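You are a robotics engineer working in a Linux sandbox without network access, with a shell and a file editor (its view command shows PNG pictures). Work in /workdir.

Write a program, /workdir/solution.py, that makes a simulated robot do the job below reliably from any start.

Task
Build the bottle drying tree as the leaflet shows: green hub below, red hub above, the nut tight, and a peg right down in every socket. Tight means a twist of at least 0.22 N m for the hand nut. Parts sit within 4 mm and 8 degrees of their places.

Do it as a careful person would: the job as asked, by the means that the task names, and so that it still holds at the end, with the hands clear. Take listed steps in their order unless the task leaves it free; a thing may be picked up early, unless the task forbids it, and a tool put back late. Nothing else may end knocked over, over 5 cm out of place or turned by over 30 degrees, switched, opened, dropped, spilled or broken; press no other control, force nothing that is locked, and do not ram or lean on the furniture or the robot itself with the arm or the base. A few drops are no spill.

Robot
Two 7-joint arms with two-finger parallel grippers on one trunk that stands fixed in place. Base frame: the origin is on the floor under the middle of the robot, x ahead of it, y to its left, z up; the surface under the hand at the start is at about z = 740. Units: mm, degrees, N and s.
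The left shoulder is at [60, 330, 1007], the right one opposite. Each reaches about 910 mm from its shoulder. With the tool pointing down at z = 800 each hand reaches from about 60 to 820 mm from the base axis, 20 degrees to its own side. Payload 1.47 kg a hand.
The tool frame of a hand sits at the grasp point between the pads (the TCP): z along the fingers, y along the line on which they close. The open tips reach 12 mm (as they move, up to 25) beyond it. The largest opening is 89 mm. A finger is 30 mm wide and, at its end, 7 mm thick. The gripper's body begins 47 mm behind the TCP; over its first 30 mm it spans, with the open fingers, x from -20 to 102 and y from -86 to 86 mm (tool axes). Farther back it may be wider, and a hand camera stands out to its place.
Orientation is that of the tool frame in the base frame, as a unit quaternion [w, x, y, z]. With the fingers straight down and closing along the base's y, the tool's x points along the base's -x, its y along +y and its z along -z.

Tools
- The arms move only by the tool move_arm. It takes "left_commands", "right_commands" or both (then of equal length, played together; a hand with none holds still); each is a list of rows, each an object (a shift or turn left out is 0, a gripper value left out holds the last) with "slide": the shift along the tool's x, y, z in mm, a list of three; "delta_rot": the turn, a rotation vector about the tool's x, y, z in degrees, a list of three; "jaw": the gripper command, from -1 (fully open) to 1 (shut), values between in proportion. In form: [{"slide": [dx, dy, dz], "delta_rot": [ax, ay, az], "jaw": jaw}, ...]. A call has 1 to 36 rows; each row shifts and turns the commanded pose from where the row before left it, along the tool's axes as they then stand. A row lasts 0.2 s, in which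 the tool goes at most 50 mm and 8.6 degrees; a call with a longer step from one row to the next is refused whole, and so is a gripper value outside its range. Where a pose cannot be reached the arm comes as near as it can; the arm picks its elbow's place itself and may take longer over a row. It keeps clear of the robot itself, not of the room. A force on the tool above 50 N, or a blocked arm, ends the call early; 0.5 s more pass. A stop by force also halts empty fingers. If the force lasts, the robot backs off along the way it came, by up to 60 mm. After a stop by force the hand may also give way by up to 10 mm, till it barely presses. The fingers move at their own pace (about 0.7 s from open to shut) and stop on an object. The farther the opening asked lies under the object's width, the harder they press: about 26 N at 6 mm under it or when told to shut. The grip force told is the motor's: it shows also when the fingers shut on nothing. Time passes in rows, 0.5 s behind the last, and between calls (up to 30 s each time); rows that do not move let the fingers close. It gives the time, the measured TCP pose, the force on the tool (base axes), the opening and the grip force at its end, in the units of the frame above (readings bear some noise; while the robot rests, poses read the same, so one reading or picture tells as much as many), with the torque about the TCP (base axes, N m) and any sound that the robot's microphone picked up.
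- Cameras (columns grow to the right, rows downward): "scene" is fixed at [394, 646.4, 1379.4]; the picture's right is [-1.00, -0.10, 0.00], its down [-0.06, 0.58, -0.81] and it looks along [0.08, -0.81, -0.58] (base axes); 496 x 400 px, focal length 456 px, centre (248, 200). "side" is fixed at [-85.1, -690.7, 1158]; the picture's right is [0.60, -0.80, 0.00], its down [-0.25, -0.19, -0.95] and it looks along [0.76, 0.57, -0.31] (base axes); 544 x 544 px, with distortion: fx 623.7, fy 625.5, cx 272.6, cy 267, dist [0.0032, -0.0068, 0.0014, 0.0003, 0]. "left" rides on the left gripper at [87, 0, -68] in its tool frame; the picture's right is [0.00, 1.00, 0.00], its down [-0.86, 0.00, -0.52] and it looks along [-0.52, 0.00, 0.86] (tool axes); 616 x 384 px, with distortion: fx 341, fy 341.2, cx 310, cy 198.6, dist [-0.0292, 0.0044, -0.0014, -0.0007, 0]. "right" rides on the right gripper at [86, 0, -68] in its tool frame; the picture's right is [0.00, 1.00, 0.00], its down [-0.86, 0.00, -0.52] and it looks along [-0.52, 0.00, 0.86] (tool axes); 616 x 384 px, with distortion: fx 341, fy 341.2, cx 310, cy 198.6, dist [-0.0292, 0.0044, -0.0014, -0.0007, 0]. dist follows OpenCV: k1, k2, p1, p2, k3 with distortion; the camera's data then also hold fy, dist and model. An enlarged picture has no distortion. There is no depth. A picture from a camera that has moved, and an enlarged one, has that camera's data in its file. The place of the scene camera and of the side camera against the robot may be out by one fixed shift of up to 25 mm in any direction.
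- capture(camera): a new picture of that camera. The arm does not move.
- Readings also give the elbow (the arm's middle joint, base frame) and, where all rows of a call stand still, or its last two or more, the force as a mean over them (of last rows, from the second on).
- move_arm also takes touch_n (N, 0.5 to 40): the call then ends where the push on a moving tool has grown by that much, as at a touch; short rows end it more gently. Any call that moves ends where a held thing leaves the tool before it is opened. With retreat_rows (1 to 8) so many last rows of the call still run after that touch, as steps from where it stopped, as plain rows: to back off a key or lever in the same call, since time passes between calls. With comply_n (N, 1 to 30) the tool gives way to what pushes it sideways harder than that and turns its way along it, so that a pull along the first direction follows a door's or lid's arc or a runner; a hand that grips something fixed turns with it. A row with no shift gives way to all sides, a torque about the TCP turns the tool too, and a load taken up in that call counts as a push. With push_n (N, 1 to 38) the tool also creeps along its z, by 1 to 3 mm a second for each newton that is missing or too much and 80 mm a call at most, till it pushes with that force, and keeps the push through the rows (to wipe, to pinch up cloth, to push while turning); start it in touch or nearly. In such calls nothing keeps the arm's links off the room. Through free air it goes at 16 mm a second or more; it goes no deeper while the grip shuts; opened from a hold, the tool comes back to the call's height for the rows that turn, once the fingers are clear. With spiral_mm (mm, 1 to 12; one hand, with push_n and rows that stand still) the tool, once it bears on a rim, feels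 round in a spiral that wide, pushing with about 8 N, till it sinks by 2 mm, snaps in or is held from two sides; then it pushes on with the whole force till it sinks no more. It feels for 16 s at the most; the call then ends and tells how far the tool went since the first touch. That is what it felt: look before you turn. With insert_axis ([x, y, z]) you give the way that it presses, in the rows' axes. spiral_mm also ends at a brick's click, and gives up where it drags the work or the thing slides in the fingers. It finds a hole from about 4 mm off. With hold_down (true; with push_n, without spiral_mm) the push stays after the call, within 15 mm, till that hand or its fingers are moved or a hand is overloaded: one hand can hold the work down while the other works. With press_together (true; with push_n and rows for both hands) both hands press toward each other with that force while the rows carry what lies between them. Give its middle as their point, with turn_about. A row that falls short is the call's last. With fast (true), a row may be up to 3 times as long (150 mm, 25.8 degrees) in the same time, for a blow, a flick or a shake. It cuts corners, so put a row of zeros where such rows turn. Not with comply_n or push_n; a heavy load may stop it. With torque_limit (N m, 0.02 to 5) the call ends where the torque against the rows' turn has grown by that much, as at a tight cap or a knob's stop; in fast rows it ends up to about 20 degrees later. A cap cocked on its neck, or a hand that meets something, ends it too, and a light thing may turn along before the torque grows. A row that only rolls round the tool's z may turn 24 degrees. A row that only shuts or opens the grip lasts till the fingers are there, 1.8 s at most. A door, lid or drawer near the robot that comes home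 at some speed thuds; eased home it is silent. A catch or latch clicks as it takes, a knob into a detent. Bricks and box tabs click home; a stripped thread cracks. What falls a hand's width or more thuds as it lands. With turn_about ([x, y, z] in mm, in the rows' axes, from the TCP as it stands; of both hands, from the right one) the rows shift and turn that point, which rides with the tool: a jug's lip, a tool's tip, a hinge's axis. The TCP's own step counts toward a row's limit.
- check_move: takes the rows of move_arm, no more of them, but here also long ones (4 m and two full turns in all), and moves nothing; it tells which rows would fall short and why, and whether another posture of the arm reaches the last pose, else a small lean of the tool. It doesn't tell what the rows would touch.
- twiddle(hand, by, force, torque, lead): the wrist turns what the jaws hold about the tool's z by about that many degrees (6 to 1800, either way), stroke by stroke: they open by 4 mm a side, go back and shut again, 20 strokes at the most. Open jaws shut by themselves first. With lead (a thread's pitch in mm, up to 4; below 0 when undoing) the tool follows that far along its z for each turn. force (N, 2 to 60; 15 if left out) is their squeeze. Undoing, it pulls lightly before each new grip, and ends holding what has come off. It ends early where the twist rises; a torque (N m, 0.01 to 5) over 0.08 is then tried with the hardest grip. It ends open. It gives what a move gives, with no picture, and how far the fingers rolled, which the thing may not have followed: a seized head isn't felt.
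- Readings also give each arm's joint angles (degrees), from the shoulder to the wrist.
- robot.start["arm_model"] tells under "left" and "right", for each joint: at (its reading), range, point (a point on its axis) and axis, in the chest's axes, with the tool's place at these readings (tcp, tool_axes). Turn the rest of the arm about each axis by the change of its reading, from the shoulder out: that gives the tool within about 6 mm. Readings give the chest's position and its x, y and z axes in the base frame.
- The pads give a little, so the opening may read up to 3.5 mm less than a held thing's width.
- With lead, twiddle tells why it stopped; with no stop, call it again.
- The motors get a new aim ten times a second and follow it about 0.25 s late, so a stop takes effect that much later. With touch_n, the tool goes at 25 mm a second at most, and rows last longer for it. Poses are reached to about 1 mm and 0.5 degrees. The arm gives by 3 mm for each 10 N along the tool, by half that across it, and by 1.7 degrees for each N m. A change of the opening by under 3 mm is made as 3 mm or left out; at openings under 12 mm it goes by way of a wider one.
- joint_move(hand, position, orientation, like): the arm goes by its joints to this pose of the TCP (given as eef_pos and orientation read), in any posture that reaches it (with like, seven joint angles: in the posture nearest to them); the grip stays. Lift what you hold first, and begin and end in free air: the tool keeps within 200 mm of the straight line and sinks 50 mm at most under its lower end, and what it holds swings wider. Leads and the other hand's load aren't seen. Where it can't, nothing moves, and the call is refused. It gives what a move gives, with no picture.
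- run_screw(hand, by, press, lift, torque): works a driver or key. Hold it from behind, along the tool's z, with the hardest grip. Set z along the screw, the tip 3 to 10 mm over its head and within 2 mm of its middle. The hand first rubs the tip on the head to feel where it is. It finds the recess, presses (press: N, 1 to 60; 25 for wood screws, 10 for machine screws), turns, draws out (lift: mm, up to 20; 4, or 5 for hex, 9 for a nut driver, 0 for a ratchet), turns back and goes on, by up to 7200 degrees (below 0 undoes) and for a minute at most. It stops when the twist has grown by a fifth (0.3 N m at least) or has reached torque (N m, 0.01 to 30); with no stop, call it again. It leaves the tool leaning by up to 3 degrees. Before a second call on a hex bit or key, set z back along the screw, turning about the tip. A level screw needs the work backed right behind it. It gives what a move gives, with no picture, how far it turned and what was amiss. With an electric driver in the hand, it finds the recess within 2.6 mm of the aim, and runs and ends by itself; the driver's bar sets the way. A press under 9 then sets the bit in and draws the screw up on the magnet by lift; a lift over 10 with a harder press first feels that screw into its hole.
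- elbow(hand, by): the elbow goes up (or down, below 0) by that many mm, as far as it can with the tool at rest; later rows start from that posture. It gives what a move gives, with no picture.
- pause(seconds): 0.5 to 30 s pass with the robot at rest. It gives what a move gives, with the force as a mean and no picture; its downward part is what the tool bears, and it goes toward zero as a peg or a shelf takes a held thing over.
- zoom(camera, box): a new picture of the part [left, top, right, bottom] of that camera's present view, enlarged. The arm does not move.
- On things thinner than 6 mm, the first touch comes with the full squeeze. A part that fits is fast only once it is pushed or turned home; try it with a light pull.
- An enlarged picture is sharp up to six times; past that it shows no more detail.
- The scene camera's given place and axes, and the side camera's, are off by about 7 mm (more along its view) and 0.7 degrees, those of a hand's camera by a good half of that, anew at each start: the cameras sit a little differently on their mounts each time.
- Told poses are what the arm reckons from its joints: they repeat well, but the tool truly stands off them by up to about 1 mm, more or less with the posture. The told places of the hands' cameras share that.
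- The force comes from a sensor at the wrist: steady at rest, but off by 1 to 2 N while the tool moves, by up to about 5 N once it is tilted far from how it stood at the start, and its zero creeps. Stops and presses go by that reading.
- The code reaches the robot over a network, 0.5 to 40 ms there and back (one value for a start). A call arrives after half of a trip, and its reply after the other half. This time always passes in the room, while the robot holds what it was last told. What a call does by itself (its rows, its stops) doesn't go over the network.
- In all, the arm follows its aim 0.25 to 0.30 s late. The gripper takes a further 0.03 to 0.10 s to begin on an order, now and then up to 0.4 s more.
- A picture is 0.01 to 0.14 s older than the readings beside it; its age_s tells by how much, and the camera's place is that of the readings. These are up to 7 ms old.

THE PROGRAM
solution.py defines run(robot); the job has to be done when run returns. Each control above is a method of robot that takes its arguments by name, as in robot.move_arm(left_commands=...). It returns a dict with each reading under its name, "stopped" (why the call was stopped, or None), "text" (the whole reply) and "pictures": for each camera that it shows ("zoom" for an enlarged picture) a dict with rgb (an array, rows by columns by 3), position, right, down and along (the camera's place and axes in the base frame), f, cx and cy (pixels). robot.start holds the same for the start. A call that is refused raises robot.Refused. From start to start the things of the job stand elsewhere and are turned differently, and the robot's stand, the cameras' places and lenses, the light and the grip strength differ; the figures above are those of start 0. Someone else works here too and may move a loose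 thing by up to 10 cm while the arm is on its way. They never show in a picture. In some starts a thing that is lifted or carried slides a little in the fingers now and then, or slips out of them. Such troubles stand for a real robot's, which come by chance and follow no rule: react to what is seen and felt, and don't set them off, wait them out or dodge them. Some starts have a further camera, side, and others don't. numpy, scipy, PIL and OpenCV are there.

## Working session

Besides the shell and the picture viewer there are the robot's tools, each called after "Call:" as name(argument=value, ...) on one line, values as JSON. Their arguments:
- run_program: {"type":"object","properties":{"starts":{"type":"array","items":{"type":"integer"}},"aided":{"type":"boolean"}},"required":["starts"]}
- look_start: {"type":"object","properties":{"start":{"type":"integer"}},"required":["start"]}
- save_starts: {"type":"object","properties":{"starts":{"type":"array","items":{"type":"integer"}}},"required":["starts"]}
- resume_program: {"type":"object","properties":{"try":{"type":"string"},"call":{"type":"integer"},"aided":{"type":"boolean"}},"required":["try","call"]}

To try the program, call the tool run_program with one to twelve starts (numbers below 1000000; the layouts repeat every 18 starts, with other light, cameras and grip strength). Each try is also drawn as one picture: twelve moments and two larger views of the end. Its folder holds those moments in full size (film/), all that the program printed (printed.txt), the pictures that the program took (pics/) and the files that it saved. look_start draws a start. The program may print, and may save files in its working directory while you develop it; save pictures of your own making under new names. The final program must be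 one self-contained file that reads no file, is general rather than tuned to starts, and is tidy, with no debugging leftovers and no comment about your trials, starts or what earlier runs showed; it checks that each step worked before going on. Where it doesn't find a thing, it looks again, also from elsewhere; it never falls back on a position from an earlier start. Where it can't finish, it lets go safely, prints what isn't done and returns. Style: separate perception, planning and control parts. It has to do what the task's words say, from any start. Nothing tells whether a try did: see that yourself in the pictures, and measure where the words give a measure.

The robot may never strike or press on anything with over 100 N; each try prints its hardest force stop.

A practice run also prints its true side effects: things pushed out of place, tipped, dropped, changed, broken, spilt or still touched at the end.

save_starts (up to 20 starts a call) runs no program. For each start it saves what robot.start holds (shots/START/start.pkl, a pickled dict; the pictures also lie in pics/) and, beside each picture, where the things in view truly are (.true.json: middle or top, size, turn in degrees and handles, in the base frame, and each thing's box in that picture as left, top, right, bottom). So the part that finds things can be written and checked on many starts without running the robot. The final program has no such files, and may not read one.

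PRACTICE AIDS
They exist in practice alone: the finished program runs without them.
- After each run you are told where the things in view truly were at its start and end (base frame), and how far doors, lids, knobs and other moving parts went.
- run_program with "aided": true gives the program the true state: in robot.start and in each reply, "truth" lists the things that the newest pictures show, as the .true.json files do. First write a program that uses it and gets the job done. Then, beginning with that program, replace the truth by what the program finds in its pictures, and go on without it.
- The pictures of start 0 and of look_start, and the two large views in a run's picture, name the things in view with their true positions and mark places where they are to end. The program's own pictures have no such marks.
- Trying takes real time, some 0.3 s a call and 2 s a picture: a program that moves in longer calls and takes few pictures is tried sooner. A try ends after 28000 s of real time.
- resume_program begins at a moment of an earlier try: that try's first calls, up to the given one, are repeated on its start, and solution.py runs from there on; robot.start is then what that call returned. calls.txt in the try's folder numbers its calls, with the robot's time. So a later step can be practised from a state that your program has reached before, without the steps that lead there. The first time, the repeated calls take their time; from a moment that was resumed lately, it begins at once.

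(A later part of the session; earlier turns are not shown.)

```bash
cd /workdir; cat src/60_scout.py src/70_hands.py
```

```text
# ======================================================================================
# Perception with the arms: looking the table over, and measuring things from close by
# ======================================================================================

KIT = {DISH: 1, BLOCK: 2, GREEN_HUB: 1, RED_HUB: 1, SPACER: 1, NUT: 1}


class Scout:
    """Keeps what is believed of the bench true to what the hand cameras show."""

    def __init__(self, crew):
        self.crew, self.bench, self.calibrated = crew, crew.bench, set()

    def with_blockers(self, view, without=()):
        view.blockers += [(thing.kind.shape, thing.pose) for thing in self.bench.placed(without)]
        return view

    def close_up(self, arm, thing, border, spot=None):
        """An enlarged view of a thing, or of the room that it may take up round a spot."""
        balls = thing.balls() if spot is None else balls_at(spot, thing.kind.patch[1])
        view = self.with_blockers(arm.zoom_on(balls[:, :3], border + balls[:, 3].max()), [thing])
        if thing.kind is PEG and thing.holder is None:
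            view.bring_out_wood()
        return view

    def sight(self, arm, thing, reach=20.0):
        """The pose of a thing that stands upright within reach mm of where it is believed to, or None."""
        if arm.sees(thing.balls()[:, :3]) < 0.7:
            return None
        kind, (height, lean) = thing.kind, (1, 0.2) if arm in self.calibrated else (20, 3)
        guess = Guess(thing.pose, [reach, reach, height, lean, lean, 0.1 if kind is DISH else kind.period / 2])
        pose, support = locate([self.close_up(arm, thing, reach)], kind.shape, guess, 1.0 if kind.width < 50 else 2.0)
        return pose if support > GOOD_SUPPORT else None

    def survey(self):
        """Finds all that stands on the table, from ever more lookouts, and then all that has fallen."""
        charts, found = [], [thing for thing in self.bench.things if thing.astray or thing.tumbled]
        for part in found:
            self.bench.lose(part)
        for arm in self.crew.lookouts():
            charts.append(Chart(arm.look()))
            for kind in KIT:
                self.find_in(charts[-1], arm, kind, found)
            if len(charts) >= 4 and not self.bench.one(LEAFLET):
                self.map_surroundings(charts)
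            if self.bench.one(LEAFLET) and not self.missing(found):
                break
        for part in [thing for kind in FITTING_GRIPS for thing in self.bench.all(kind)]:
            if part.astray or part.kind in self.missing(found):
                self.track_down(part)
                found.append(part)
        self.crew.stand_back()
        if self.missing(found):
            raise Setback("not found on the table: " + ", ".join(kind.name for kind in self.missing(found)))

    def missing(self, found):
        return [kind for kind, count in KIT.items()
                if sum(thing in found or thing.holder is not None for thing in self.bench.all(kind)) < count]

    def map_surroundings(self, charts):
        self.bench.outline, pose = table_outline(charts), find_leaflet(charts)
        if pose is not None:
            self.bench.things.append(Thing(LEAFLET, pose))

    def find_in(self, chart, arm, kind, found):
        """Takes a close look at each patch of the kind's colour, and adds what it proves to be to found."""
        for spot in chart.spots(kind) if kind in self.missing(found) else []:
            taken = any(length(spot - t.pose[:3, 3]) < t.kind.width / 2 + 10 for t in found if not t.astray)
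            if taken or kind not in self.missing(found):
                continue
            known = [thing for thing in self.bench.all(kind) if thing not in found]
            thing = min(known, key=lambda t: length(t.pose[:3, 3] - spot), default=None) or Thing(kind, shift(spot))
            before = thing.pose
            thing.put(upright(*spot, yaw_of(before)))
            pose = self.sight(arm, thing, 20 + kind.width / 8)
            thing.put(before if pose is None else upright(*pose[:2, 3], TABLE_Z, yaw_of(pose)))
            if pose is not None:
                found.append(thing)
                if not known:
                    self.bench.things += [thing] + [Thing(k, local, thing) for k, local in COMES_WITH.get(kind, [])]

    def track_down(self, part):
        """Looks for a part in the seats near where it was last, then round there, then all over the table."""
        self.bench.lose(part)
        self.crew.stand_back()
        for seat in self.bench.empty_seats_near(part):
            caught = [] if part.kind in (PEG, NUT) else [seat.depth - (STUD_Z - SHOULDER_Z)]
            if any(self.height_in(part, seat, 1, height) is not None for height in [0.0] + caught):
                return
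        below = np.r_[part.middle[:2], TABLE_Z]
        for arm in itertools.chain(self.crew.viewpoints(below, 3 * [420], [5, 25]), self.crew.lookouts()):
            for spot, axis in self.glimpses(arm, part)[:2]:
                stops = self.crew.viewpoints(spot, 3 * [280], [10, 25, 40], across=axis * (part.kind is PEG))
                views = [self.close_up(each, part, 25.0, spot) for each in stops]
                pose, support = locate_tumbled(views, part.kind, spot, 20.0) if len(views) > 1 else (None, 0.0)
                if support > GOOD_SUPPORT:
                    return self.bench.regain(part, pose)
        raise Setback(f"the {part.kind.name} is nowhere to be found")

    def glimpses(self, arm, part):
        """The middles and axes of all that looks like the part from where the arm is, the likeliest first."""
        found = []
        for spot in Chart(self.with_blockers(arm.look())).blobs(part.kind):
            if self.bench.inset(spot) > -15:
                view = self.close_up(arm, part, 35.0, spot)
                pose, support = locate_tumbled([view], part.kind, spot, 30.0)
                pixel = view.project(place(pose, part.kind.height / 2 * Z))[0]
                found += [(support, view.on_level(pixel, spot[2]), pose[:3, 2])] * bool(support > GOOD_SUPPORT)
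        return [glimpse[1:] for glimpse in sorted(found, key=lambda glimpse: -glimpse[0])]

    def calibrate(self, arm):
        """Finds how the camera sits on the hand, by looking at a hub from several sides."""
        hub = min(self.bench.all(GREEN_HUB) + self.bench.all(RED_HUB),
                  key=lambda thing: length(thing.pose[:3, 3] - arm.kinematics.shoulder))
        sightings = []
        for _ in self.crew.viewpoints(place(hub.pose, 35 * Z), [260] + 5 * [170], [5, 30, 50], arms=[arm]):
            pose = self.sight(arm, hub)
            if pose is None:
                raise Setback(f"the {hub.kind.name} is not where it was")
            camera = arm.pose @ arm.mount
            sightings.append((camera, inverse(camera) @ pose))
        correction, disagreement = solve_mount(sightings) if len(sightings) > 3 else (None, np.inf)
        if disagreement > 2.0:
            raise Setback(f"too few views of the {hub.kind.name} agree")
        arm.mount = arm.mount @ correction
        self.calibrated.add(arm)

    def inspect_tree(self):
        """Tells from close by how the square post, and so the whole tree, is turned."""
        dish, red_hub = self.bench.one(DISH), self.bench.one(RED_HUB)
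        top = red_hub if red_hub.holder is dish else self.bench.one(POST)
        for arm in self.crew.viewpoints(place(dish.pose, SHOULDER_Z * Z), 3 * [200], [30, 45]):
            pose = self.sight(arm, top)
            if pose is not None:
                pose = pose @ inverse(top.local)
                dish.put(upright(*pose[:2, 3], TABLE_Z, yaw_of(pose)))
                return
        raise Setback(f"the {top.kind.name} does not show where the dish stands")

    def inspect(self, thing):
        """Measures a thing on the tree from two sides."""
        stops = self.crew.viewpoints(thing.middle, 2 * [220], [30, 45, 60])
        self.pinpoint([self.close_up(arm, thing, 8.0) for arm in stops], thing)

    def confirm(self, arm, part, within=8.0):
        """Measures a part anew; it has to be close to where it was believed to be."""
        if part.tumbled:
            guess = Guess(part.pose, [1.5, 3, 3, 2, 1, 1], shift(part.kind.height / 2 * Z))
        else:
            guess = Guess(part.pose, [2, 2, 0.5, 4, 4, 0.1] if part.kind is PEG else [8, 8, 0.5, 0.1, 0.1, 30])
        pose, support = locate([self.close_up(arm, part, 10.0)], part.kind.shape, guess)
        if support < GOOD_SUPPORT or np.max(length(part.balls(pose) - part.balls())) > within:
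            raise Setback(f"the {part.kind.name} is not where it was")
        part.put(pose, part.holder)

    def take_bearings(self, arm, part, landmark=None):
        """Looks from two sides at how the held part lies in the fingers, and at a landmark beyond it."""
        held, beyond = [], []
        for tool in self.crew.leeway(arm):
            arm.feel_to(tool)
            arm.rest()
            held.append(self.close_up(arm, part, 14.0))
            held[-1].pose, held[-1].blockers = arm.mount, [(fingers_shape(arm.opening), np.eye(4))]
            if landmark and arm.sees(landmark.balls()[:, :3]) > 0.2:
                beyond.append(self.close_up(arm, landmark, 8.0))
        in_hand, support = locate_held(held, part.kind, part.local)
        if support < GOOD_SUPPORT or not arm.holds(part):
            raise Setback(f"the {part.kind.name} is not in the fingers as it was gripped")
        part.local = in_hand
        self.pinpoint(beyond, landmark)

    def pinpoint(self, views, thing):
        """Measures a thing, and moves what it rides on to match."""
        if not views:
            return
        pose, support = locate(views, thing.kind.shape, Guess(thing.pose, [6, 6, 1, 0.1, 0.1, 6]))
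        if support < GOOD_SUPPORT:
            raise Setback(f"the {thing.kind.name} is not where it was")
        tree, moved = thing.holder, shift((pose - thing.pose)[:3, 3])
        if tree:
            tree.put(pose @ inverse(thing.local) if thing.kind is POST else moved @ tree.pose)
        thing.put(pose, tree)

    def height_in(self, part, seat, tries=3, expected=0.0):
        """How far the part stands over the bottom of the seat, seen from the side; None if it does not show there."""
        before, kind, there = (part.local, part.holder), part.kind, shift(expected * Z)
        span = [1.5, 1.5, 25, 3, 3, 0.1] if kind is PEG else [2.5, 2.5, 15, 2, 2, kind.period / 2]
        aim = place(seat.pose @ there, 0.8 * kind.height * Z)
        for arm in self.crew.viewpoints(aim, tries * [200], [25, 45, 65], across=seat.pose[:3, 2]):
            part.local, part.holder = seat.local @ there, seat.holder
            pose, support = locate([self.close_up(arm, part, 25.0)], kind.shape, Guess(part.pose, span))
            if support > GOOD_SUPPORT:
                part.put(pose, seat.holder)
                part.astray = False
                return seat.height_of(part)
            part.local, part.holder = before
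        return None


# ======================================================================================
# Control: taking parts and fitting them
# ======================================================================================

# The nut has to hold 0.22 N m; the wrist's readings need a margin on top of that.
PROOF_TORQUE, TIGHTENING_TORQUE = 0.3, 0.38
# The dish would turn along with the nut unless it is pressed on the table.
STEADYING_PUSH = 10.0


class Fitter:
    """The handling steps. One that fails takes the hand clear, and raises a Setback."""

    def __init__(self, crew, scout):
        self.crew, self.scout, self.bench = crew, scout, crew.bench

    def pick(self, errand, lift=LIFT):
        arm, part, opening = errand.arm, errand.part, opening_for(errand.part.kind, errand.hold)
        arm.open_to(opening)
        likeness = self.crew.enter(arm, pick_routes(part, errand.hold[None])[0], opening)
        part.local, outside = part.local @ likenesses(part)[likeness], arm.pose
        try:
            for short in (30, 0):
                self.scout.confirm(arm, part)
                arm.feel_to(backed_off(part.pose @ errand.hold, short))
                arm.rest()
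            self.scout.confirm(arm, part, 3.0)
            arm.shut()
            lifted = shift(lift * way_out(part)) @ arm.pose
            part.put(part.pose, arm)
            if not arm.holds(part):
                raise Setback(f"the fingers shut to {arm.opening:.0f} mm on the {part.kind.name}")
            arm.feel_to(lifted, 15)
        except Setback:
            if part.holder is not None:
                self.bench.lose(part)
            arm.open_to(opening)
            arm.line_to(outside, 10)
            raise

    def let_go(self, arm, part):
        arm.open_to(opening_for(part.kind, inverse(part.local)))
        part.put(part.pose)
        arm.line_to(backed_off(arm.pose, LEAVE_DISTANCE), 10)
        arm.rest()

    @contextmanager
    def delivering(self, arm, part, seat, landmark=None):
        """Starts the held part into its seat, and lets go of it after the work within.

        If anything fails, the hand comes clear of the seat: with the part if that comes easily, else without it.
        """
        offset = (inverse(seat.pose) @ part.pose)[:3, 3]
        started = length(offset[:2]) < 5 and offset[2] < seat.depth - 3
        if not started:
            hold = inverse(part.local)
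            twin = self.crew.enter(arm, put_routes(seat, hold[None])[0], opening_for(part.kind, hold))
            seat.local = seat.local @ twins(part.kind)[twin]
        try:
            if landmark and not started:
                self.scout.take_bearings(arm, part, landmark)
                self.feel_in(arm, part, seat)
            yield
        except Setback:
            arm.rest()
            rise = max(0.0, seat.depth + HOVER - seat.height_of(part)) * seat.pose[:3, 2]
            if not arm.holds(part) or arm.line_to(shift(rise) @ arm.pose, 5, touch_n=10):
                self.let_go(arm, part)
                self.bench.lose(part)
            raise
        self.let_go(arm, part)
        part.local, part.holder = seat.local @ seat.lie, seat.holder

    def feel_in(self, arm, part, seat):
        """Finds the way into the seat; where the part meets the rim, it is tried ever farther to the side."""
        arm.feel_to(seat.tool_for(part, seat.depth + HOVER / 2))
        for count in range(14):
            aside = rotate(seat.pose @ spin(Z, 137.5 * count), 1.3 * math.sqrt(count) * X)
            arm.settle_on(shift(aside) @ seat.tool_for(part, seat.depth + 4))
            if self.feed(arm, part, seat, seat.depth - 6, arm.rest(), 3) < seat.depth - 3:
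                return
        raise Setback(f"the {part.kind.name} did not find its way in")

    def feed(self, arm, part, seat, height, idle, limit, stride=8.0):
        """Moves the part down to that height over its seat, or till it meets limit N; gives the height reached.

        idle is the force on the tool when nothing pushes. Under load the arm bends aside, which jams the part;
        so after each stride the hand is steered back on a line, and that line gives way to side forces.
        """
        line = place(inverse(seat.pose), arm.pose[:3, 3])[:2]
        for _ in range(20):
            force, now = rotate(inverse(seat.pose), arm.rest() - idle), seat.height_of(part)
            if now < height + 0.7 or force[2] > limit - 1.5 or self.crew.has_dropped(arm):
                break
            line += MM_PER_NEWTON * force[:2] * (length(force[:2]) > 1.2)
            way = np.r_[line - place(inverse(seat.pose), arm.pose[:3, 3])[:2], -min(now - height, stride)]
            stopped = arm.line_to(shift(rotate(seat.pose, way)) @ arm.pose, max(stride / 8, 1), touch_n=limit - force[2])
            if stopped and seat.height_of(part) > now - 1.0:
                break
        arm.rest()
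        if self.crew.has_dropped(arm):
            raise Setback(f"the {part.kind.name} slipped out of the fingers")
        return seat.height_of(part)

    def lower(self, arm, part, seat, idle):
        """Takes the part down, briskly at first, till it rests on something."""
        self.feed(arm, part, seat, 6, idle, 9, 40.0)
        self.feed(arm, part, seat, -10, idle, 4)

    def set_down(self, arm, part, seat):
        """Puts the held part on the table, or a peg in a hole of a block."""
        with self.delivering(arm, part, seat, seat.holder):
            if seat.holder is None:
                with suppress(Setback):
                    self.scout.take_bearings(arm, part)
                arm.feel_to(seat.tool_for(part, HOVER))
            self.lower(arm, part, seat, arm.rest())

    def slide_on(self, arm, part, seat):
        """Threads a hub or the spacer on the square post, turning it to and fro where it catches."""
        with self.delivering(arm, part, seat, self.bench.one(POST)):
            idle, shoulder = arm.rest(), seat.depth - (STUD_Z - SHOULDER_Z)
            for twist in (3, -6, 9, -12, 15, -18, 9):
                if self.feed(arm, part, seat, shoulder - 12, idle, 5) < shoulder - 8:
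                    return self.lower(arm, part, seat, idle)
                arm.line_to(part.pose @ shift(Z) @ spin(Z, twist) @ inverse(part.local))
            raise Setback(f"the {part.kind.name} did not go on the post")

    def screw_on(self, arm, nut, seat):
        """Sets the nut on the stud, runs it down, and feels that it is tight."""
        with self.delivering(arm, nut, seat, self.bench.one(RED_HUB)):
            self.feed(arm, nut, seat, seat.depth - 8, arm.rest(), 3)
            for _ in range(5):
                if arm.twiddle(1800, PROOF_TORQUE, THREAD_PITCH):
                    break
            torque = arm.tighten(TIGHTENING_TORQUE, STEADYING_PUSH)
        if torque < PROOF_TORQUE:
            raise Setback(f"the nut took a twist of only {torque:.2f} N m")
        print(f"The nut took a twist of {torque:.2f} N m.")

    def plug_in(self, arm, peg, seat):
        with self.delivering(arm, peg, seat, seat.holder):
            idle = arm.rest()
            if self.feed(arm, peg, seat, -6, idle, 22, 3.0) < -5 and (arm.rest() - idle) @ seat.pose[:3, 2] < 3:
                raise Setback("the peg met no bottom, so it is not in the socket")

    def press_home(self, peg, seat):
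        """Pushes on the peg's end with the shut finger tips; gives the height over its seat at which it stopped."""
        routes, dislike = press_routes(seat, max(seat.height_of(peg), 0.0) + 8), 10 * awkwardness(PRESSING_HOLDS)
        self.crew.stand_back()
        arm = min(self.crew.arms, key=lambda arm: np.min(self.crew.rate(arm, routes, 0)[0] + dislike))
        arm.shut()
        chosen = self.crew.enter(arm, routes, 0, dislike)
        hold, start = PRESSING_HOLDS[chosen], routes[chosen, 0]
        arm.settle_on(start)
        idle = arm.rest()
        arm.line_to(seat.pose @ hold, 3.0, touch_n=4)
        height = self.feed(arm, Thing(PEG, inverse(hold), arm), seat, -4, idle, 32, 2.5)
        arm.line_to(shift(35 * seat.pose[:3, 2]) @ arm.pose, 5)
        return height
```

```bash
cd /workdir; cat src/80_task.py dev/dbg.py dev/once.py dev/build.sh dev/lg.sh dev/ed.py
```

```text
# ======================================================================================
# The job
# ======================================================================================

ATTEMPTS = 8
SEEN_HOME, FELT_HOME = 2.0, 3.0


class Job:
    """The leaflet's steps, in their order."""

    def __init__(self, robot):
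        self.bench = Bench()
        self.crew = Crew(robot, self.bench)
        self.scout = Scout(self.crew)
        self.fitter = Fitter(self.crew, self.scout)
        self.done, self.tried, self.setbacks = [], [], 0

    def steps(self):
        steps = [(f"the {kind.name} on the post", self.stack, kind) for kind in (GREEN_HUB, SPACER, RED_HUB)]
        steps += [("the nut tight", self.stack, NUT)]
        steps += [(f"peg {n} in the {hub.name}", self.add_peg, hub) for hub in (GREEN_HUB, RED_HUB) for n in "1234"]
        return steps

    def undone(self):
        return [name for name, _, _ in self.steps()[len(self.done):]]

    def errands(self, parts, seats, holds):
        self.crew.stand_back()
        return share_out(plan_errands(self.crew.arms, self.crew.obstacles, parts, seats, holds, self.tried))

    def pick(self, errand, lift=LIFT):
        self.tried.append(errand)
        self.fitter.pick(errand, lift)
        return errand.arm, errand.part, errand.seat

    def take_stock(self):
        """Looks at everything anew."""
        self.crew.note_losses()
        if len(self.scout.calibrated) < 2:
            self.scout.survey()
        for arm in self.crew.arms:
            if arm not in self.scout.calibrated:
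                self.scout.calibrate(arm)
        self.scout.survey()

    def put_by(self, arm):
        """Frees the hand: a peg goes back in a block if it can, anything else on the table."""
        part = self.crew.held_by(arm)
        holes = self.bench.empty_holes() if part.kind is PEG and self.setbacks < 6 else []
        seat = self.crew.handiest(arm, holes) or self.crew.handiest(arm, self.bench.seats_on_table(part))
        if seat is None:
            raise Setback(f"there is no place to put the {part.kind.name} by")
        self.fitter.set_down(arm, part, seat)

    def fetch(self, kind, seats, later=()):
        """Gets a part in hand for one of the seats, sparing those that suit the later seats; gives arm, part, seat."""
        for arm in filter(self.crew.held_by, self.crew.arms):
            seat = self.crew.handiest(arm, seats) if self.setbacks % 2 else None
            if seat:
                return arm, self.crew.held_by(arm), seat
            self.put_by(arm)
        for _ in range(4):
            fallen = [part for part in self.bench.loose(kind) if part.tumbled][:1]
            parts = fallen or self.bench.loose(kind)
            holds = FALLEN_PEG_GRIPS if fallen and kind is PEG else FITTING_GRIPS[kind]
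            errands = [e for e in self.errands(parts, [*seats, *later * (not fallen)], holds) if e.seat in seats]
            if errands:
                return self.pick(max(errands, key=lambda errand: errand.cost))
            self.fitter.set_down(*self.pick(self.plan_relay(parts, seats)))
            if fallen:
                self.scout.survey()
        raise Setback(f"no hand can take the {kind.name} so as to fit it")

    def plan_relay(self, parts, seats):
        """An errand that brings one of the parts nearer to where a hand can take it to one of the seats."""
        part, kind = parts[0], parts[0].kind
        for stop in self.bench.empty_holes() if kind is PEG else self.bench.seats_on_table(part):
            if self.errands([stop], seats, FITTING_GRIPS[kind]):
                for errand in self.errands(parts, [stop], SHIFTING_GRIPS[kind]):
                    return errand
        for stop in self.bench.seats_on_table(part, (90, -90)) if part.tumbled and kind in LAYING_GRIPS else []:
            for errand in self.errands(parts, [stop], LAYING_GRIPS[kind]):
                return errand
        raise Setback(f"no hand can get at the {kind.name}")

    def measure(self, part, seat):
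        """How far over the bottom of its seat the camera shows the part."""
        height = self.scout.height_in(part, seat)
        if height is None:
            self.bench.lose(part)
            raise Setback(f"the {part.kind.name} does not show in its place")
        return height

    def stack(self, kind):
        part, seat = self.bench.one(kind), self.bench.seat_on_post(kind)
        if self.bench.occupant(seat):
            errands = self.errands([part], [seat], FITTING_GRIPS[kind])
            if not errands:
                raise Setback(f"no hand can get at the {kind.name}")
            arm = self.pick(errands[0], 0.0)[0]
        else:
            arm = self.fetch(kind, [seat])[0]
        (self.fitter.screw_on if kind is NUT else self.fitter.slide_on)(arm, part, seat)
        if abs(self.measure(part, seat)) > FELT_HOME:
            raise Setback(f"the {kind.name} is not right down")
        return part

    def open_sockets(self, kind):
        return [seat for seat in self.bench.seats_for_pegs(self.bench.one(kind))
                if self.bench.occupant(seat) not in self.done]

    def add_peg(self, kind):
        now, later = self.open_sockets(kind), self.open_sockets(RED_HUB) if kind is GREEN_HUB else []
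        seat = next(filter(self.bench.occupant, now), None)
        if seat is None:
            self.scout.inspect(self.bench.one(kind))
            arm, peg, seat = self.fetch(PEG, now, later)
            self.fitter.plug_in(arm, peg, seat)
        peg = self.bench.occupant(seat)
        if abs(self.measure(peg, seat)) > SEEN_HOME and abs(self.fitter.press_home(peg, seat)) > FELT_HOME:
            raise Setback("the peg is not right down")
        peg.local = seat.local
        return peg

    def carry_out(self):
        """Goes through the steps; after a setback everything is looked at anew, and the step is tried again."""
        while self.undone() and self.setbacks < ATTEMPTS:
            name, action, kind = self.steps()[len(self.done)]
            try:
                if self.setbacks or not self.done:
                    self.take_stock()
                self.scout.inspect_tree()
                self.done.append(action(kind))
                self.tried, self.setbacks = [], 0
            except Setback as setback:
                print(f"Setback with {name}: {setback}")
                self.setbacks += 1

    def leave(self):
        """Puts by what is still held, and takes the hands clear."""
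        self.crew.note_losses()
        for arm in filter(self.crew.held_by, self.crew.arms):
            try:
                self.put_by(arm)
            except Setback as setback:
                print(f"Setback on leaving: {setback}")
        with suppress(Setback):
            self.crew.stand_back()


def run(robot):
    job = Job(robot)
    try:
        job.carry_out()
    finally:
        job.leave()
        print("Not done: " + "; ".join(job.undone()) if job.undone() else "The drying tree is built.")

# ---------------- debugging (development only) ----------------
import pickle, time, os, sys
np.set_printoptions(precision=2,suppress=True,linewidth=200)
def six(T): return np.r_[T[:3,3],turn_of(T)]
_SPENT={}; _N=[0]; _CALLS=[0]; _T0=time.time(); _JOB=[None]; _ZOOMS=[0]
_KINDS=(GREEN_HUB,RED_HUB,SPACER,NUT,PEG,BLOCK,DISH,POST,LEAFLET)
def log(*a):
    with open('log.txt','a') as f: print('[%d]'%_CALLS[0],*a,file=f)
_call=Link.call
def _counted(self,control,**k):
    _CALLS[0]+=1
    t=time.time()
    try: r=_call(self,control,**k); _SPENT[control]=_SPENT.get(control,0)+time.time()-t
    except NoWay as e: log('REFUSED',e); raise
    if r.get('stopped'): log('      stop:',control,'touch' if 'changed by as much' in r['stopped'] else r['stopped'][:200])
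    if control=='twiddle': log('      twiddle',r.get('fingers rolled'),r.get('strokes'),r[k['hand']+'_eef_pos'])
    for key in r:
        if 'sound' in key or 'heard' in key: log('      SOUND',key,r[key])
    if control=='zoom': _ZOOMS[0]+=1
    return r
Link.call=_counted
def _kn(shape): return next((k.name for k in _KINDS if k.shape is shape),None)
def _show(how,views,shape,pose,sup,guess=None,pivot=np.eye(4),span=None):
    name=_kn(shape)
    os.makedirs('fit',exist_ok=True); _N[0]+=1
    for j,v in enumerate(views):
        im=(255*(v.plain/255)**0.7).astype('u1')
        for p in v.edges_of(shape,pose)[1]: cv2.circle(im,(int(p[0]*16),int(p[1]*16)),14,(0,255,255),-1,cv2.LINE_AA,4)
        cv2.putText(im,'%d [%d] %s %.2f'%(_N[0],_CALLS[0],name,sup),(5,20),0,0.7,(255,255,255),2)
        cv2.imwrite('fit/%03d_%d_%s.jpg'%(_N[0],j,name.replace(' ','')),im[...,::-1],[1,80])
    with open('fits.pkl','ab') as f: pickle.dump(dict(n=_N[0],how=how,call=_CALLS[0],name=name,pose=pose,sup=sup,guess=guess,pivot=pivot,span=span,
        views=[dict(zoom=v.zoom,pose=v.pose,opening=v.opening,wood=v.rgb.shape[2]==4,blockers=[(_kn(s),p) for s,p in v.blockers]) for v in views]),f)
    log('   '+how,_N[0],name,'sup %.2f'%sup,'at',pose[:3,3],'yaw %.1f op %.1f'%(yaw_of(pose),views[-1].opening),*(['d',six(inverse(guess@pivot)@pose@pivot)] if how=='fit' else ['axis',pose[:3,2]]))
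_loc=locate
def locate(views,shape,guess,*a):
    pose,sup=_loc(views,shape,guess,*a); _show('fit',views,shape,pose,sup,guess.pose,guess.pivot,guess.span); return pose,sup
_lt=locate_tumbled
def locate_tumbled(views,kind,spot,reach):
    pose,sup=_lt(views,kind,spot,reach); _show('tumbled',views,kind.shape,pose,sup,spot,span=reach); return pose,sup
_vf=Arm.view_from
def _v(self,p):
    v=_vf(self,p); v.opening=self.opening; v.plain=v.rgb; v.zoom=_ZOOMS[0]; return v
Arm.view_from=_v
def _name(x):
    if isinstance(x,Arm): return x.side
    if isinstance(x,Thing): return '%s%s'%(x.kind.name,x.pose[:3,3].round())
    if isinstance(x,Kind): return x.name
    if isinstance(x,Errand): return 'errand(%.2f %s %s tilt %.0f to %s)'%(x.cost,x.arm.side,_name(x.part),np.degrees(np.arctan2(x.hold[2,0],-x.hold[2,2])),_name(x.seat))
    if isinstance(x,(int,float)): return '%.2f'%x
    if isinstance(x,np.ndarray) and x.shape==(4,4): return str(six(x))
    if isinstance(x,tuple): return ' '.join(map(_name,x))
    return ''
def _trace(owner,names):
    for n in names.split():
        def w(f,n):
            def g(*a,**k):
                if n not in('feed','twist_felt'): log('>',n,*map(_name,a))
                t=time.process_time()
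                r=f(*a,**k)
                if n=='feed': log('   feed to %.1f -> %.1f'%(a[4],r),'F',rotate(inverse(a[3].pose),a[1].reading('mean force')-a[5]),'off',six(inverse(a[3].pose)@a[2].pose),'op %.1f'%a[1].opening)
                elif n=='errands': log('< errands',len(r),'cpu %.1f'%(time.process_time()-t))
                elif r is not None: log('<',n,_name(r))
                return r
            return g
        if owner is None: globals()[n]=w(globals()[n],n)
        else: setattr(owner,n,w(getattr(owner,n),n))
_trace(None,'solve_mount'); _trace(Scout,'survey calibrate inspect_tree inspect height_in track_down take_bearings'); _trace(Fitter,'pick set_down slide_on screw_on plug_in feed press_home let_go')
_trace(Arm,'tighten twist_felt'); _trace(Job,'put_by plan_relay leave'); _trace(Bench,'regain lose')
_rest=Arm.rest
def _r(self):
    F=_rest(self); f=sys._getframe(1); L=f.f_locals
    if f.f_code.co_name=='feed' and 'line' in L:
        with open('feed.txt','a') as o: print('[%d]'%_CALLS[0],L['part'].kind.name,'at',six(inverse(L['seat'].pose)@L['part'].pose)[:3].round(1),'F',rotate(inverse(L['seat'].pose),F-L['idle']).round(1),file=o)
    if f.f_code.co_name=='twist_felt':
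        with open('feed.txt','a') as o: print('[%d]'%_CALLS[0],'twist',self.pose[:3,3].round(1),'%.1f'%yaw_of(self.pose),'F',F.round(1),'M',self.reading('moment'),self.opening,file=o)
    return F
Arm.rest=_r
def _state():
    job=_JOB[0]; T=job.bench.things
    return dict(call=_CALLS[0],outline=job.bench.outline,things=[(t.kind.name,t.local,t.holder.side if isinstance(t.holder,Arm) else T.index(t.holder) if t.holder else None,t.astray) for t in T],
                arms={a.side:dict(joints=a.joints,opening=a.opening,mount=a.mount,pose=a.pose,kin=a.kinematics.__dict__) for a in job.crew.arms},done=[T.index(t) for t in job.done])
_enter=Crew.enter
def _e(self,arm,routes,opening,extra_cost=0.0):
    try: return _enter(self,arm,routes,opening,extra_cost)
    except NoWay:
        log('   enter failed: feasible',np.isfinite(self.rate(arm,routes,opening)[0]).sum(),'of',len(routes),'now clear %.1f'%self.obstacles(arm).clearance(arm.kinematics,arm.joints,arm.opening,self.load(arm))[0])
        with open('noway.pkl','ab') as f: pickle.dump(dict(_state(),arm=arm.side,routes=routes,opening=opening),f)
        raise
Crew.enter=_e
_si=Setback.__init__
def _s(self,*a):
    _si(self,*a); log('SETBACK',*a)
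    if _JOB[0]:
        with open('states.pkl','ab') as f: pickle.dump(_state(),f)
Setback.__init__=_s
_ji=Job.__init__
def _j(self,robot): _ji(self,robot); _JOB[0]=self
Job.__init__=_j
_run=run
def run(robot):
    try: _run(robot)
    finally: log('real time %.0f'%(time.time()-_T0),{k:round(v) for k,v in _SPENT.items()},'cpu',time.process_time(),time.strftime('%H:%M:%S'))
ATTEMPTS=4
#!/bin/bash
# build.sh [extra dev files]: concatenates src and the extras into solution.py
cd /workdir; cat src/*.py > solution.py; for f in "$@"; do cat dev/$f >> solution.py; done; python3 -m py_compile solution.py && wc -l solution.py
#!/bin/bash
# lg.sh run from to
awk -v a=$2 -v b=$3 '{n=substr($1,2)+0; if(n>=a&&n<=b) print}' /workdir/runs/$1*/log.txt | tr -s ' ' | cut -c1-${4:-150}
def sub(path, old, new):
    path='/workdir/'+path
    s=open(path).read(); assert s.count(old)==1,(path,old[:50],s.count(old)); open(path,'w').write(s.replace(old,new))
```

```bash
cd /workdir; cat runs/020_start43/printed.txt; grep -n SETBACK runs/020_start43/log.txt; grep -n SETBACK runs/020_start52/log.txt; grep "feed to -6" runs/020_*/log.txt | tr -s ' ' | cut -c1-170
```

```text
Setback with the green hub on the post: the red hub is not where it was
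The nut took a twist of 0.40 N m.
Setback with peg 3 in the green hub: the peg met no bottom, so it is not in the socket
Setback with peg 4 in the green hub: the peg met no bottom, so it is not in the socket
Setback with peg 4 in the green hub: the peg met no bottom, so it is not in the socket
Setback with peg 4 in the green hub: the peg is not in the fingers as it was gripped
Setback with peg 4 in the green hub: the peg is not in the fingers as it was gripped
Setback on leaving: the peg is not in the fingers as it was gripped
Not done: peg 4 in the green hub; peg 1 in the red hub; peg 2 in the red hub; peg 3 in the red hub; peg 4 in the red hub
21:[77] SETBACK the red hub is not where it was
227:[914] SETBACK the peg met no bottom, so it is not in the socket
263:[1094] SETBACK the peg met no bottom, so it is not in the socket
280:[1177] SETBACK the peg met no bottom, so it is not in the socket
294:[1218] SETBACK the peg is not in the fingers as it was gripped
307:[1259] SETBACK the peg is not in the fingers as it was gripped
314:[1276] SETBACK the peg is not in the fingers as it was gripped
42:[135] SETBACK joint_move was refused: it found no way there; nothing moved
44:[136] SETBACK joint_move was refused: it found no way there; nothing moved
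46:[138] SETBACK joint_move was refused: it found no way there; nothing moved
48:[140] SETBACK joint_move was refused: it found no way there; nothing moved
273:[1121] SETBACK the peg is not where it was
340:[1385] SETBACK the peg met no bottom, so it is not in the socket
runs/020_start21/log.txt:[1239] feed to -6.0 -> -5.5 F [ 0.54 0.32 14.63] off [-0.16 0.78 -5.52 0.45 0.11 0.11] op 11.3
runs/020_start21/log.txt:[1331] feed to -6.0 -> -8.4 F [-0.09 -0.9 9.81] off [-1.05 -0.3 -8.41 -0.69 0.69 -0.19] op 11.3
runs/020_start21/log.txt:[1425] feed to -6.0 -> -5.9 F [-0.46 -0.53 16.17] off [-1.34 -0.08 -5.91 -0.01 1.19 0.01] op 11.3
runs/020_start21/log.txt:[1513] feed to -6.0 -> -5.4 F [ 0.52 0.79 14.72] off [ 0.16 -0.74 -5.4 -0.34 0.46 0. ] op 11.3
runs/020_start21/log.txt:[1736] feed to -6.0 -> -6.2 F [ 0.25 0.99 11.92] off [-2.57 -0.45 -6.24 -0.03 1.53 -0.29] op 10.7
runs/020_start21/log.txt:[1824] feed to -6.0 -> -5.9 F [ 1.47 -0.19 13.36] off [-0.17 -0.92 -5.93 -0.72 -0.5 0.01] op 11.3
runs/020_start21/log.txt:[1912] feed to -6.0 -> -6.3 F [ 0.54 -0.31 13.2 ] off [ 1.35 0.36 -6.34 0.27 -0.81 -0.18] op 11.3
runs/020_start21/log.txt:[1998] feed to -6.0 -> -6.3 F [-0.39 -0.23 12.06] off [ 0.1 0.79 -6.3 0.31 0.23 -0.08] op 11.3
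runs/020_start36/log.txt:[522] feed to -6.0 -> 0.9 F [ 0.58 0.31 -0.55] off [-2.54 -0.27 0.9 0.25 1.72 0.11] op 11.3
runs/020_start36/log.txt:[615] feed to -6.0 -> 0.4 F [-0.74 -0.79 1.04] off [ 1.37 0.05 0.44 0.62 -1.17 -0.15] op 11.3
runs/020_start36/log.txt:[701] feed to -6.0 -> 0.6 F [-1.62 0.19 0.1 ] off [-0.4 -0.65 0.63 -0.09 0.4 -0.06] op 11.3
runs/020_start36/log.txt:[797] feed to -6.0 -> -11.6 F [-0.62 -1.37 10.43] off [ -0.93 -0.62 -11.6 -1.13 0.18 0.2 ] op 11.3
runs/020_start36/log.txt:[885] feed to -6.0 -> 0.6 F [ 1.54 -1.09 0.66] off [ 0.09 0.31 0.62 -0.29 -0.44 -0.13] op 11.3
runs/020_start36/log.txt:[974] feed to -6.0 -> -6.2 F [ 0.85 -0.17 16.81] off [-0.18 0.7 -6.2 1.02 -0.2 0.12] op 11.3
runs/020_start36/log.txt:[1061] feed to -6.0 -> -5.5 F [-0.9 -0.46 19.03] off [ 1.23 -0.14 -5.54 0.1 0.57 0.01] op 11.3
runs/020_start36/log.txt:[1143] feed to -6.0 -> 0.5 F [-1.19 -0.72 0.95] off [ 0.63 -0.01 0.46 -0.3 0.22 -0.1 ] op 11.3
runs/020_start37/log.txt:[684] feed to -6.0 -> 0.5 F [ 0.11 -0.31 0.7 ] off [-1.33 0.29 0.53 -0.54 0.98 0.18] op 11.2
runs/020_start37/log.txt:[781] feed to -6.0 -> 0.3 F [ 0.44 -1.37 20.85] off [-2.89 0.2 0.3 0.35 1.12 0.26] op 11.2
runs/020_start37/log.txt:[876] feed to -6.0 -> 0.4 F [-0.88 -2.51 2.78] off [ 1.48 -0.16 0.39 -0.39 0.47 0.02] op 11.2
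runs/020_start37/log.txt:[968] feed to -6.0 -> 0.9 F [-2.9 -0.06 -1.2 ] off [ 0.87 -0.29 0.85 -0.42 0.03 -0.04] op 11.2
runs/020_start37/log.txt:[1058] feed to -6.0 -> 0.7 F [-1.79 0.86 0.54] off [-0.44 0.17 0.69 -0.05 0.32 -0.12] op 11.2
runs/020_start37/log.txt:[1138] feed to -6.0 -> 0.3 F [0.93 0.64 3.16] off [-1.73 -0.88 0.32 -0.17 0.16 0.28] op 11.2
runs/020_start37/log.txt:[1221] feed to -6.0 -> 0.6 F [-0.35 -1.49 2.21] off [-2.09 0.05 0.59 -0.09 0.2 0.15] op 11.2
runs/020_start37/log.txt:[1301] feed to -6.0 -> 1.0 F [0.76 2.43 3.79] off [-0.43 -0.89 1.01 0.16 -0.19 0.02] op 11.2
runs/020_start38/log.txt:[615] feed to -6.0 -> 0.8 F [ 0.97 -0.17 21.16] off [-2.95 0.71 0.85 0.25 1.69 -0.3 ] op 11.2
runs/020_start38/log.txt:[699] feed to -6.0 -> 0.9 F [ 1.14 -1.4 21.03] off [-0.34 -0.13 0.86 -0.02 -0.23 0.11] op 11.2
runs/020_start38/log.txt:[782] feed to -6.0 -> 1.2 F [-2.3 -0.03 0.93] off [0.13 0.94 1.16 0.15 0.34 0.01] op 11.2
runs/020_start38/log.txt:[873] feed to -6.0 -> 0.5 F [0.54 1.19 2.72] off [-2.1 0.1 0.52 0.38 0.37 -0.24] op 11.2
runs/020_start38/log.txt:[964] feed to -6.0 -> 0.7 F [-0.03 0.09 0.07] off [-2.06 0.34 0.72 0.35 2.12 -0.21] op 10.8
runs/020_start38/log.txt:[1047] feed to -6.0 -> 0.5 F [0.26 0.82 2.79] off [-0.48 -0.75 0.46 -0.49 0.2 -0.14] op 11.2
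runs/020_start38/log.txt:[1137] feed to -6.0 -> 0.6 F [ 0.12 0.98 -0.01] off [ 2.7 0.17 0.64 -0.33 -1.4 -0.28] op 11.2
runs/020_start38/log.txt:[1220] feed to -6.0 -> 0.6 F [ 0.76 -0.69 2.25] off [-2.18 -0.08 0.61 -0.43 -0.12 -0.03] op 11.2
runs/020_start41/log.txt:[799] feed to -6.0 -> -6.0 F [ 0.14 0.93 20.19] off [-3.28 -0.34 -5.97 0.04 2.04 0.05] op 11.3
runs/020_start41/log.txt:[894] feed to -6.0 -> -5.3 F [ 0.33 0.54 17.67] off [-0.25 0.84 -5.32 0.91 0.09 -0.25] op 11.3
runs/020_start41/log.txt:[1057] feed to -6.0 -> -6.0 F [-1.12 0.18 16.63] off [-1.45 -0.32 -5.99 0.09 1.5 0.28] op 10.7
runs/020_start41/log.txt:[1150] feed to -6.0 -> -2.7 F [ 0.14 -0.27 21. ] off [-0.38 -0.85 -2.75 -1.12 0.3 0.19] op 11.3
runs/020_start41/log.txt:[1249] feed to -6.0 -> -6.3 F [-0.31 -0.47 19.03] off [-1.92 0.06 -6.3 0.49 1.89 0.16] op 10.7
runs/020_start41/log.txt:[1338] feed to -6.0 -> -6.1 F [ 0.2 -0.04 17.1 ] off [-0.7 -0.6 -6.13 -0.78 0.54 0.15] op 11.3
runs/020_start41/log.txt:[1424] feed to -6.0 -> -5.6 F [-0.74 0.45 20.13] off [-0.89 -0.29 -5.6 0.04 0.52 0.25] op 11.3
runs/020_start41/log.txt:[1503] feed to -6.0 -> -1.1 F [-1.22 0.45 -1.21] off [-0.1 -0.34 -1.11 0.03 -0.2 -0.26] op 11.3
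runs/020_start43/log.txt:[704] feed to -6.0 -> -7.7 F [-0.95 -1.12 12.82] off [-0.01 0.06 -7.7 -0.05 1.02 -0.38] op 11.3
runs/020_start43/log.txt:[807] feed to -6.0 -> -1.8 F [-0.8 -0.21 0.87] off [-0.16 0.2 -1.84 0.16 0.33 -0. ] op 11.3
runs/020_start43/log.txt:[913] feed to -6.0 -> -8.1 F [-0.87 -1.9 -3.2 ] off [ 1.89 0.3 -8.09 -0.77 -0.75 0.23] op 11.3
runs/020_start43/log.txt:[992] feed to -6.0 -> -5.5 F [-0.21 -0.38 10.18] off [-0.22 -0.26 -5.46 -0.42 0.12 0.21] op 11.3
runs/020_start43/log.txt:[1093] feed to -6.0 -> -12.7 F [-1.43 5.56 -8.59] off [ -1.3 -0.67 -12.69 1.01 0.42 0.08] op 11.3
runs/020_start43/log.txt:[1176] feed to -6.0 -> -6.6 F [-0.02 -0.19 -0.47] off [ 3.22 -0.55 -6.6 0.5 -0.74 0.22] op 11.3
runs/020_start45/log.txt:[736] feed to -6.0 -> 0.9 F [-0.14 0.1 0.44] off [-2.2 -0.38 0.88 -0.68 1.31 -0.01] op 11.2
runs/020_start45/log.txt:[820] feed to -6.0 -> 0.1 F [ 2.16 -0.13 21.23] off [-1.29 0.24 0.08 -0.01 0.14 -0.06] op 11.2
runs/020_start45/log.txt:[916] feed to -6.0 -> -9.1 F [-0.17 0.16 11.74] off [ 0.77 0.54 -9.12 0.72 -0.76 0.12] op 11.2
runs/020_start45/log.txt:[1005] feed to -6.0 -> 0.9 F [-0.54 -1.91 0.14] off [-0.19 0.11 0.88 -0.06 0.1 0.37] op 11.2
runs/020_start45/log.txt:[1233] feed to -6.0 -> 0.0 F [-0.57 0.17 0.4 ] off [-1.32 -0.33 0.02 0.31 1.76 0.06] op 10.8
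runs/020_start45/log.txt:[1321] feed to -6.0 -> -5.8 F [ 0.35 -0.05 19.07] off [ 0.35 -0.57 -5.78 -1.17 -0.36 -0.15] op 11.2
runs/020_start45/log.txt:[1412] feed to -6.0 -> -6.5 F [-0.29 0.49 18.24] off [-1.76 0.79 -6.48 0.72 0.64 -0.18] op 11.2
runs/020_start45/log.txt:[1503] feed to -6.0 -> -8.7 F [-0.18 -1.01 13.01] off [ 0.54 -0.3 -8.74 -1.2 0.1 0.18] op 11.2
runs/020_start52/log.txt:[716] feed to -6.0 -> 0.7 F [ 0.28 -0.06 20.83] off [-2.55 0.19 0.69 0.34 1.69 -0.1 ] op 11.3
runs/020_start52/log.txt:[811] feed to -6.0 -> 0.0 F [ 0.6 0.98 20.69] off [-2.04 -0.82 0.04 -0.75 1.52 -0.23] op 11.3
runs/020_start52/log.txt:[900] feed to -6.0 -> 1.2 F [0.82 0.82 0.01] off [-0.71 -0.47 1.18 -1.02 1.39 0.15] op 11.3
runs/020_start52/log.txt:[997] feed to -6.0 -> 0.2 F [-1.15 -0.01 1.81] off [ 0.68 -0.29 0.22 0.04 0.34 0.37] op 11.3
runs/020_start52/log.txt:[1092] feed to -6.0 -> 0.7 F [ 0.88 -0.84 -1.42] off [-1.87 -0.32 0.7 0.65 2.02 -0.14] op 10.7
runs/020_start52/log.txt:[1216] feed to -6.0 -> 0.7 F [3.31 0.49 3.71] off [-1.76 -0.1 0.65 -0.06 -0.21 0.18] op 11.3
runs/020_start52/log.txt:[1300] feed to -6.0 -> -0.7 F [ 0.23 1.33 19.4 ] off [ 0.11 -1.15 -0.72 -0.45 -0.04 -0.19] op 11.3
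runs/020_start52/log.txt:[1384] feed to -6.0 -> -6.6 F [ 1.82 -1.47 0.7 ] off [-0.32 0.21 -6.59 -0.14 -0.14 0.23] op 11.3
runs/020_start52/log.txt:[1484] feed to -6.0 -> -7.6 F [ 0.26 -0.85 14.93] off [ 0.28 -1.03 -7.64 -0.79 0.09 0.15] op 11.3
```

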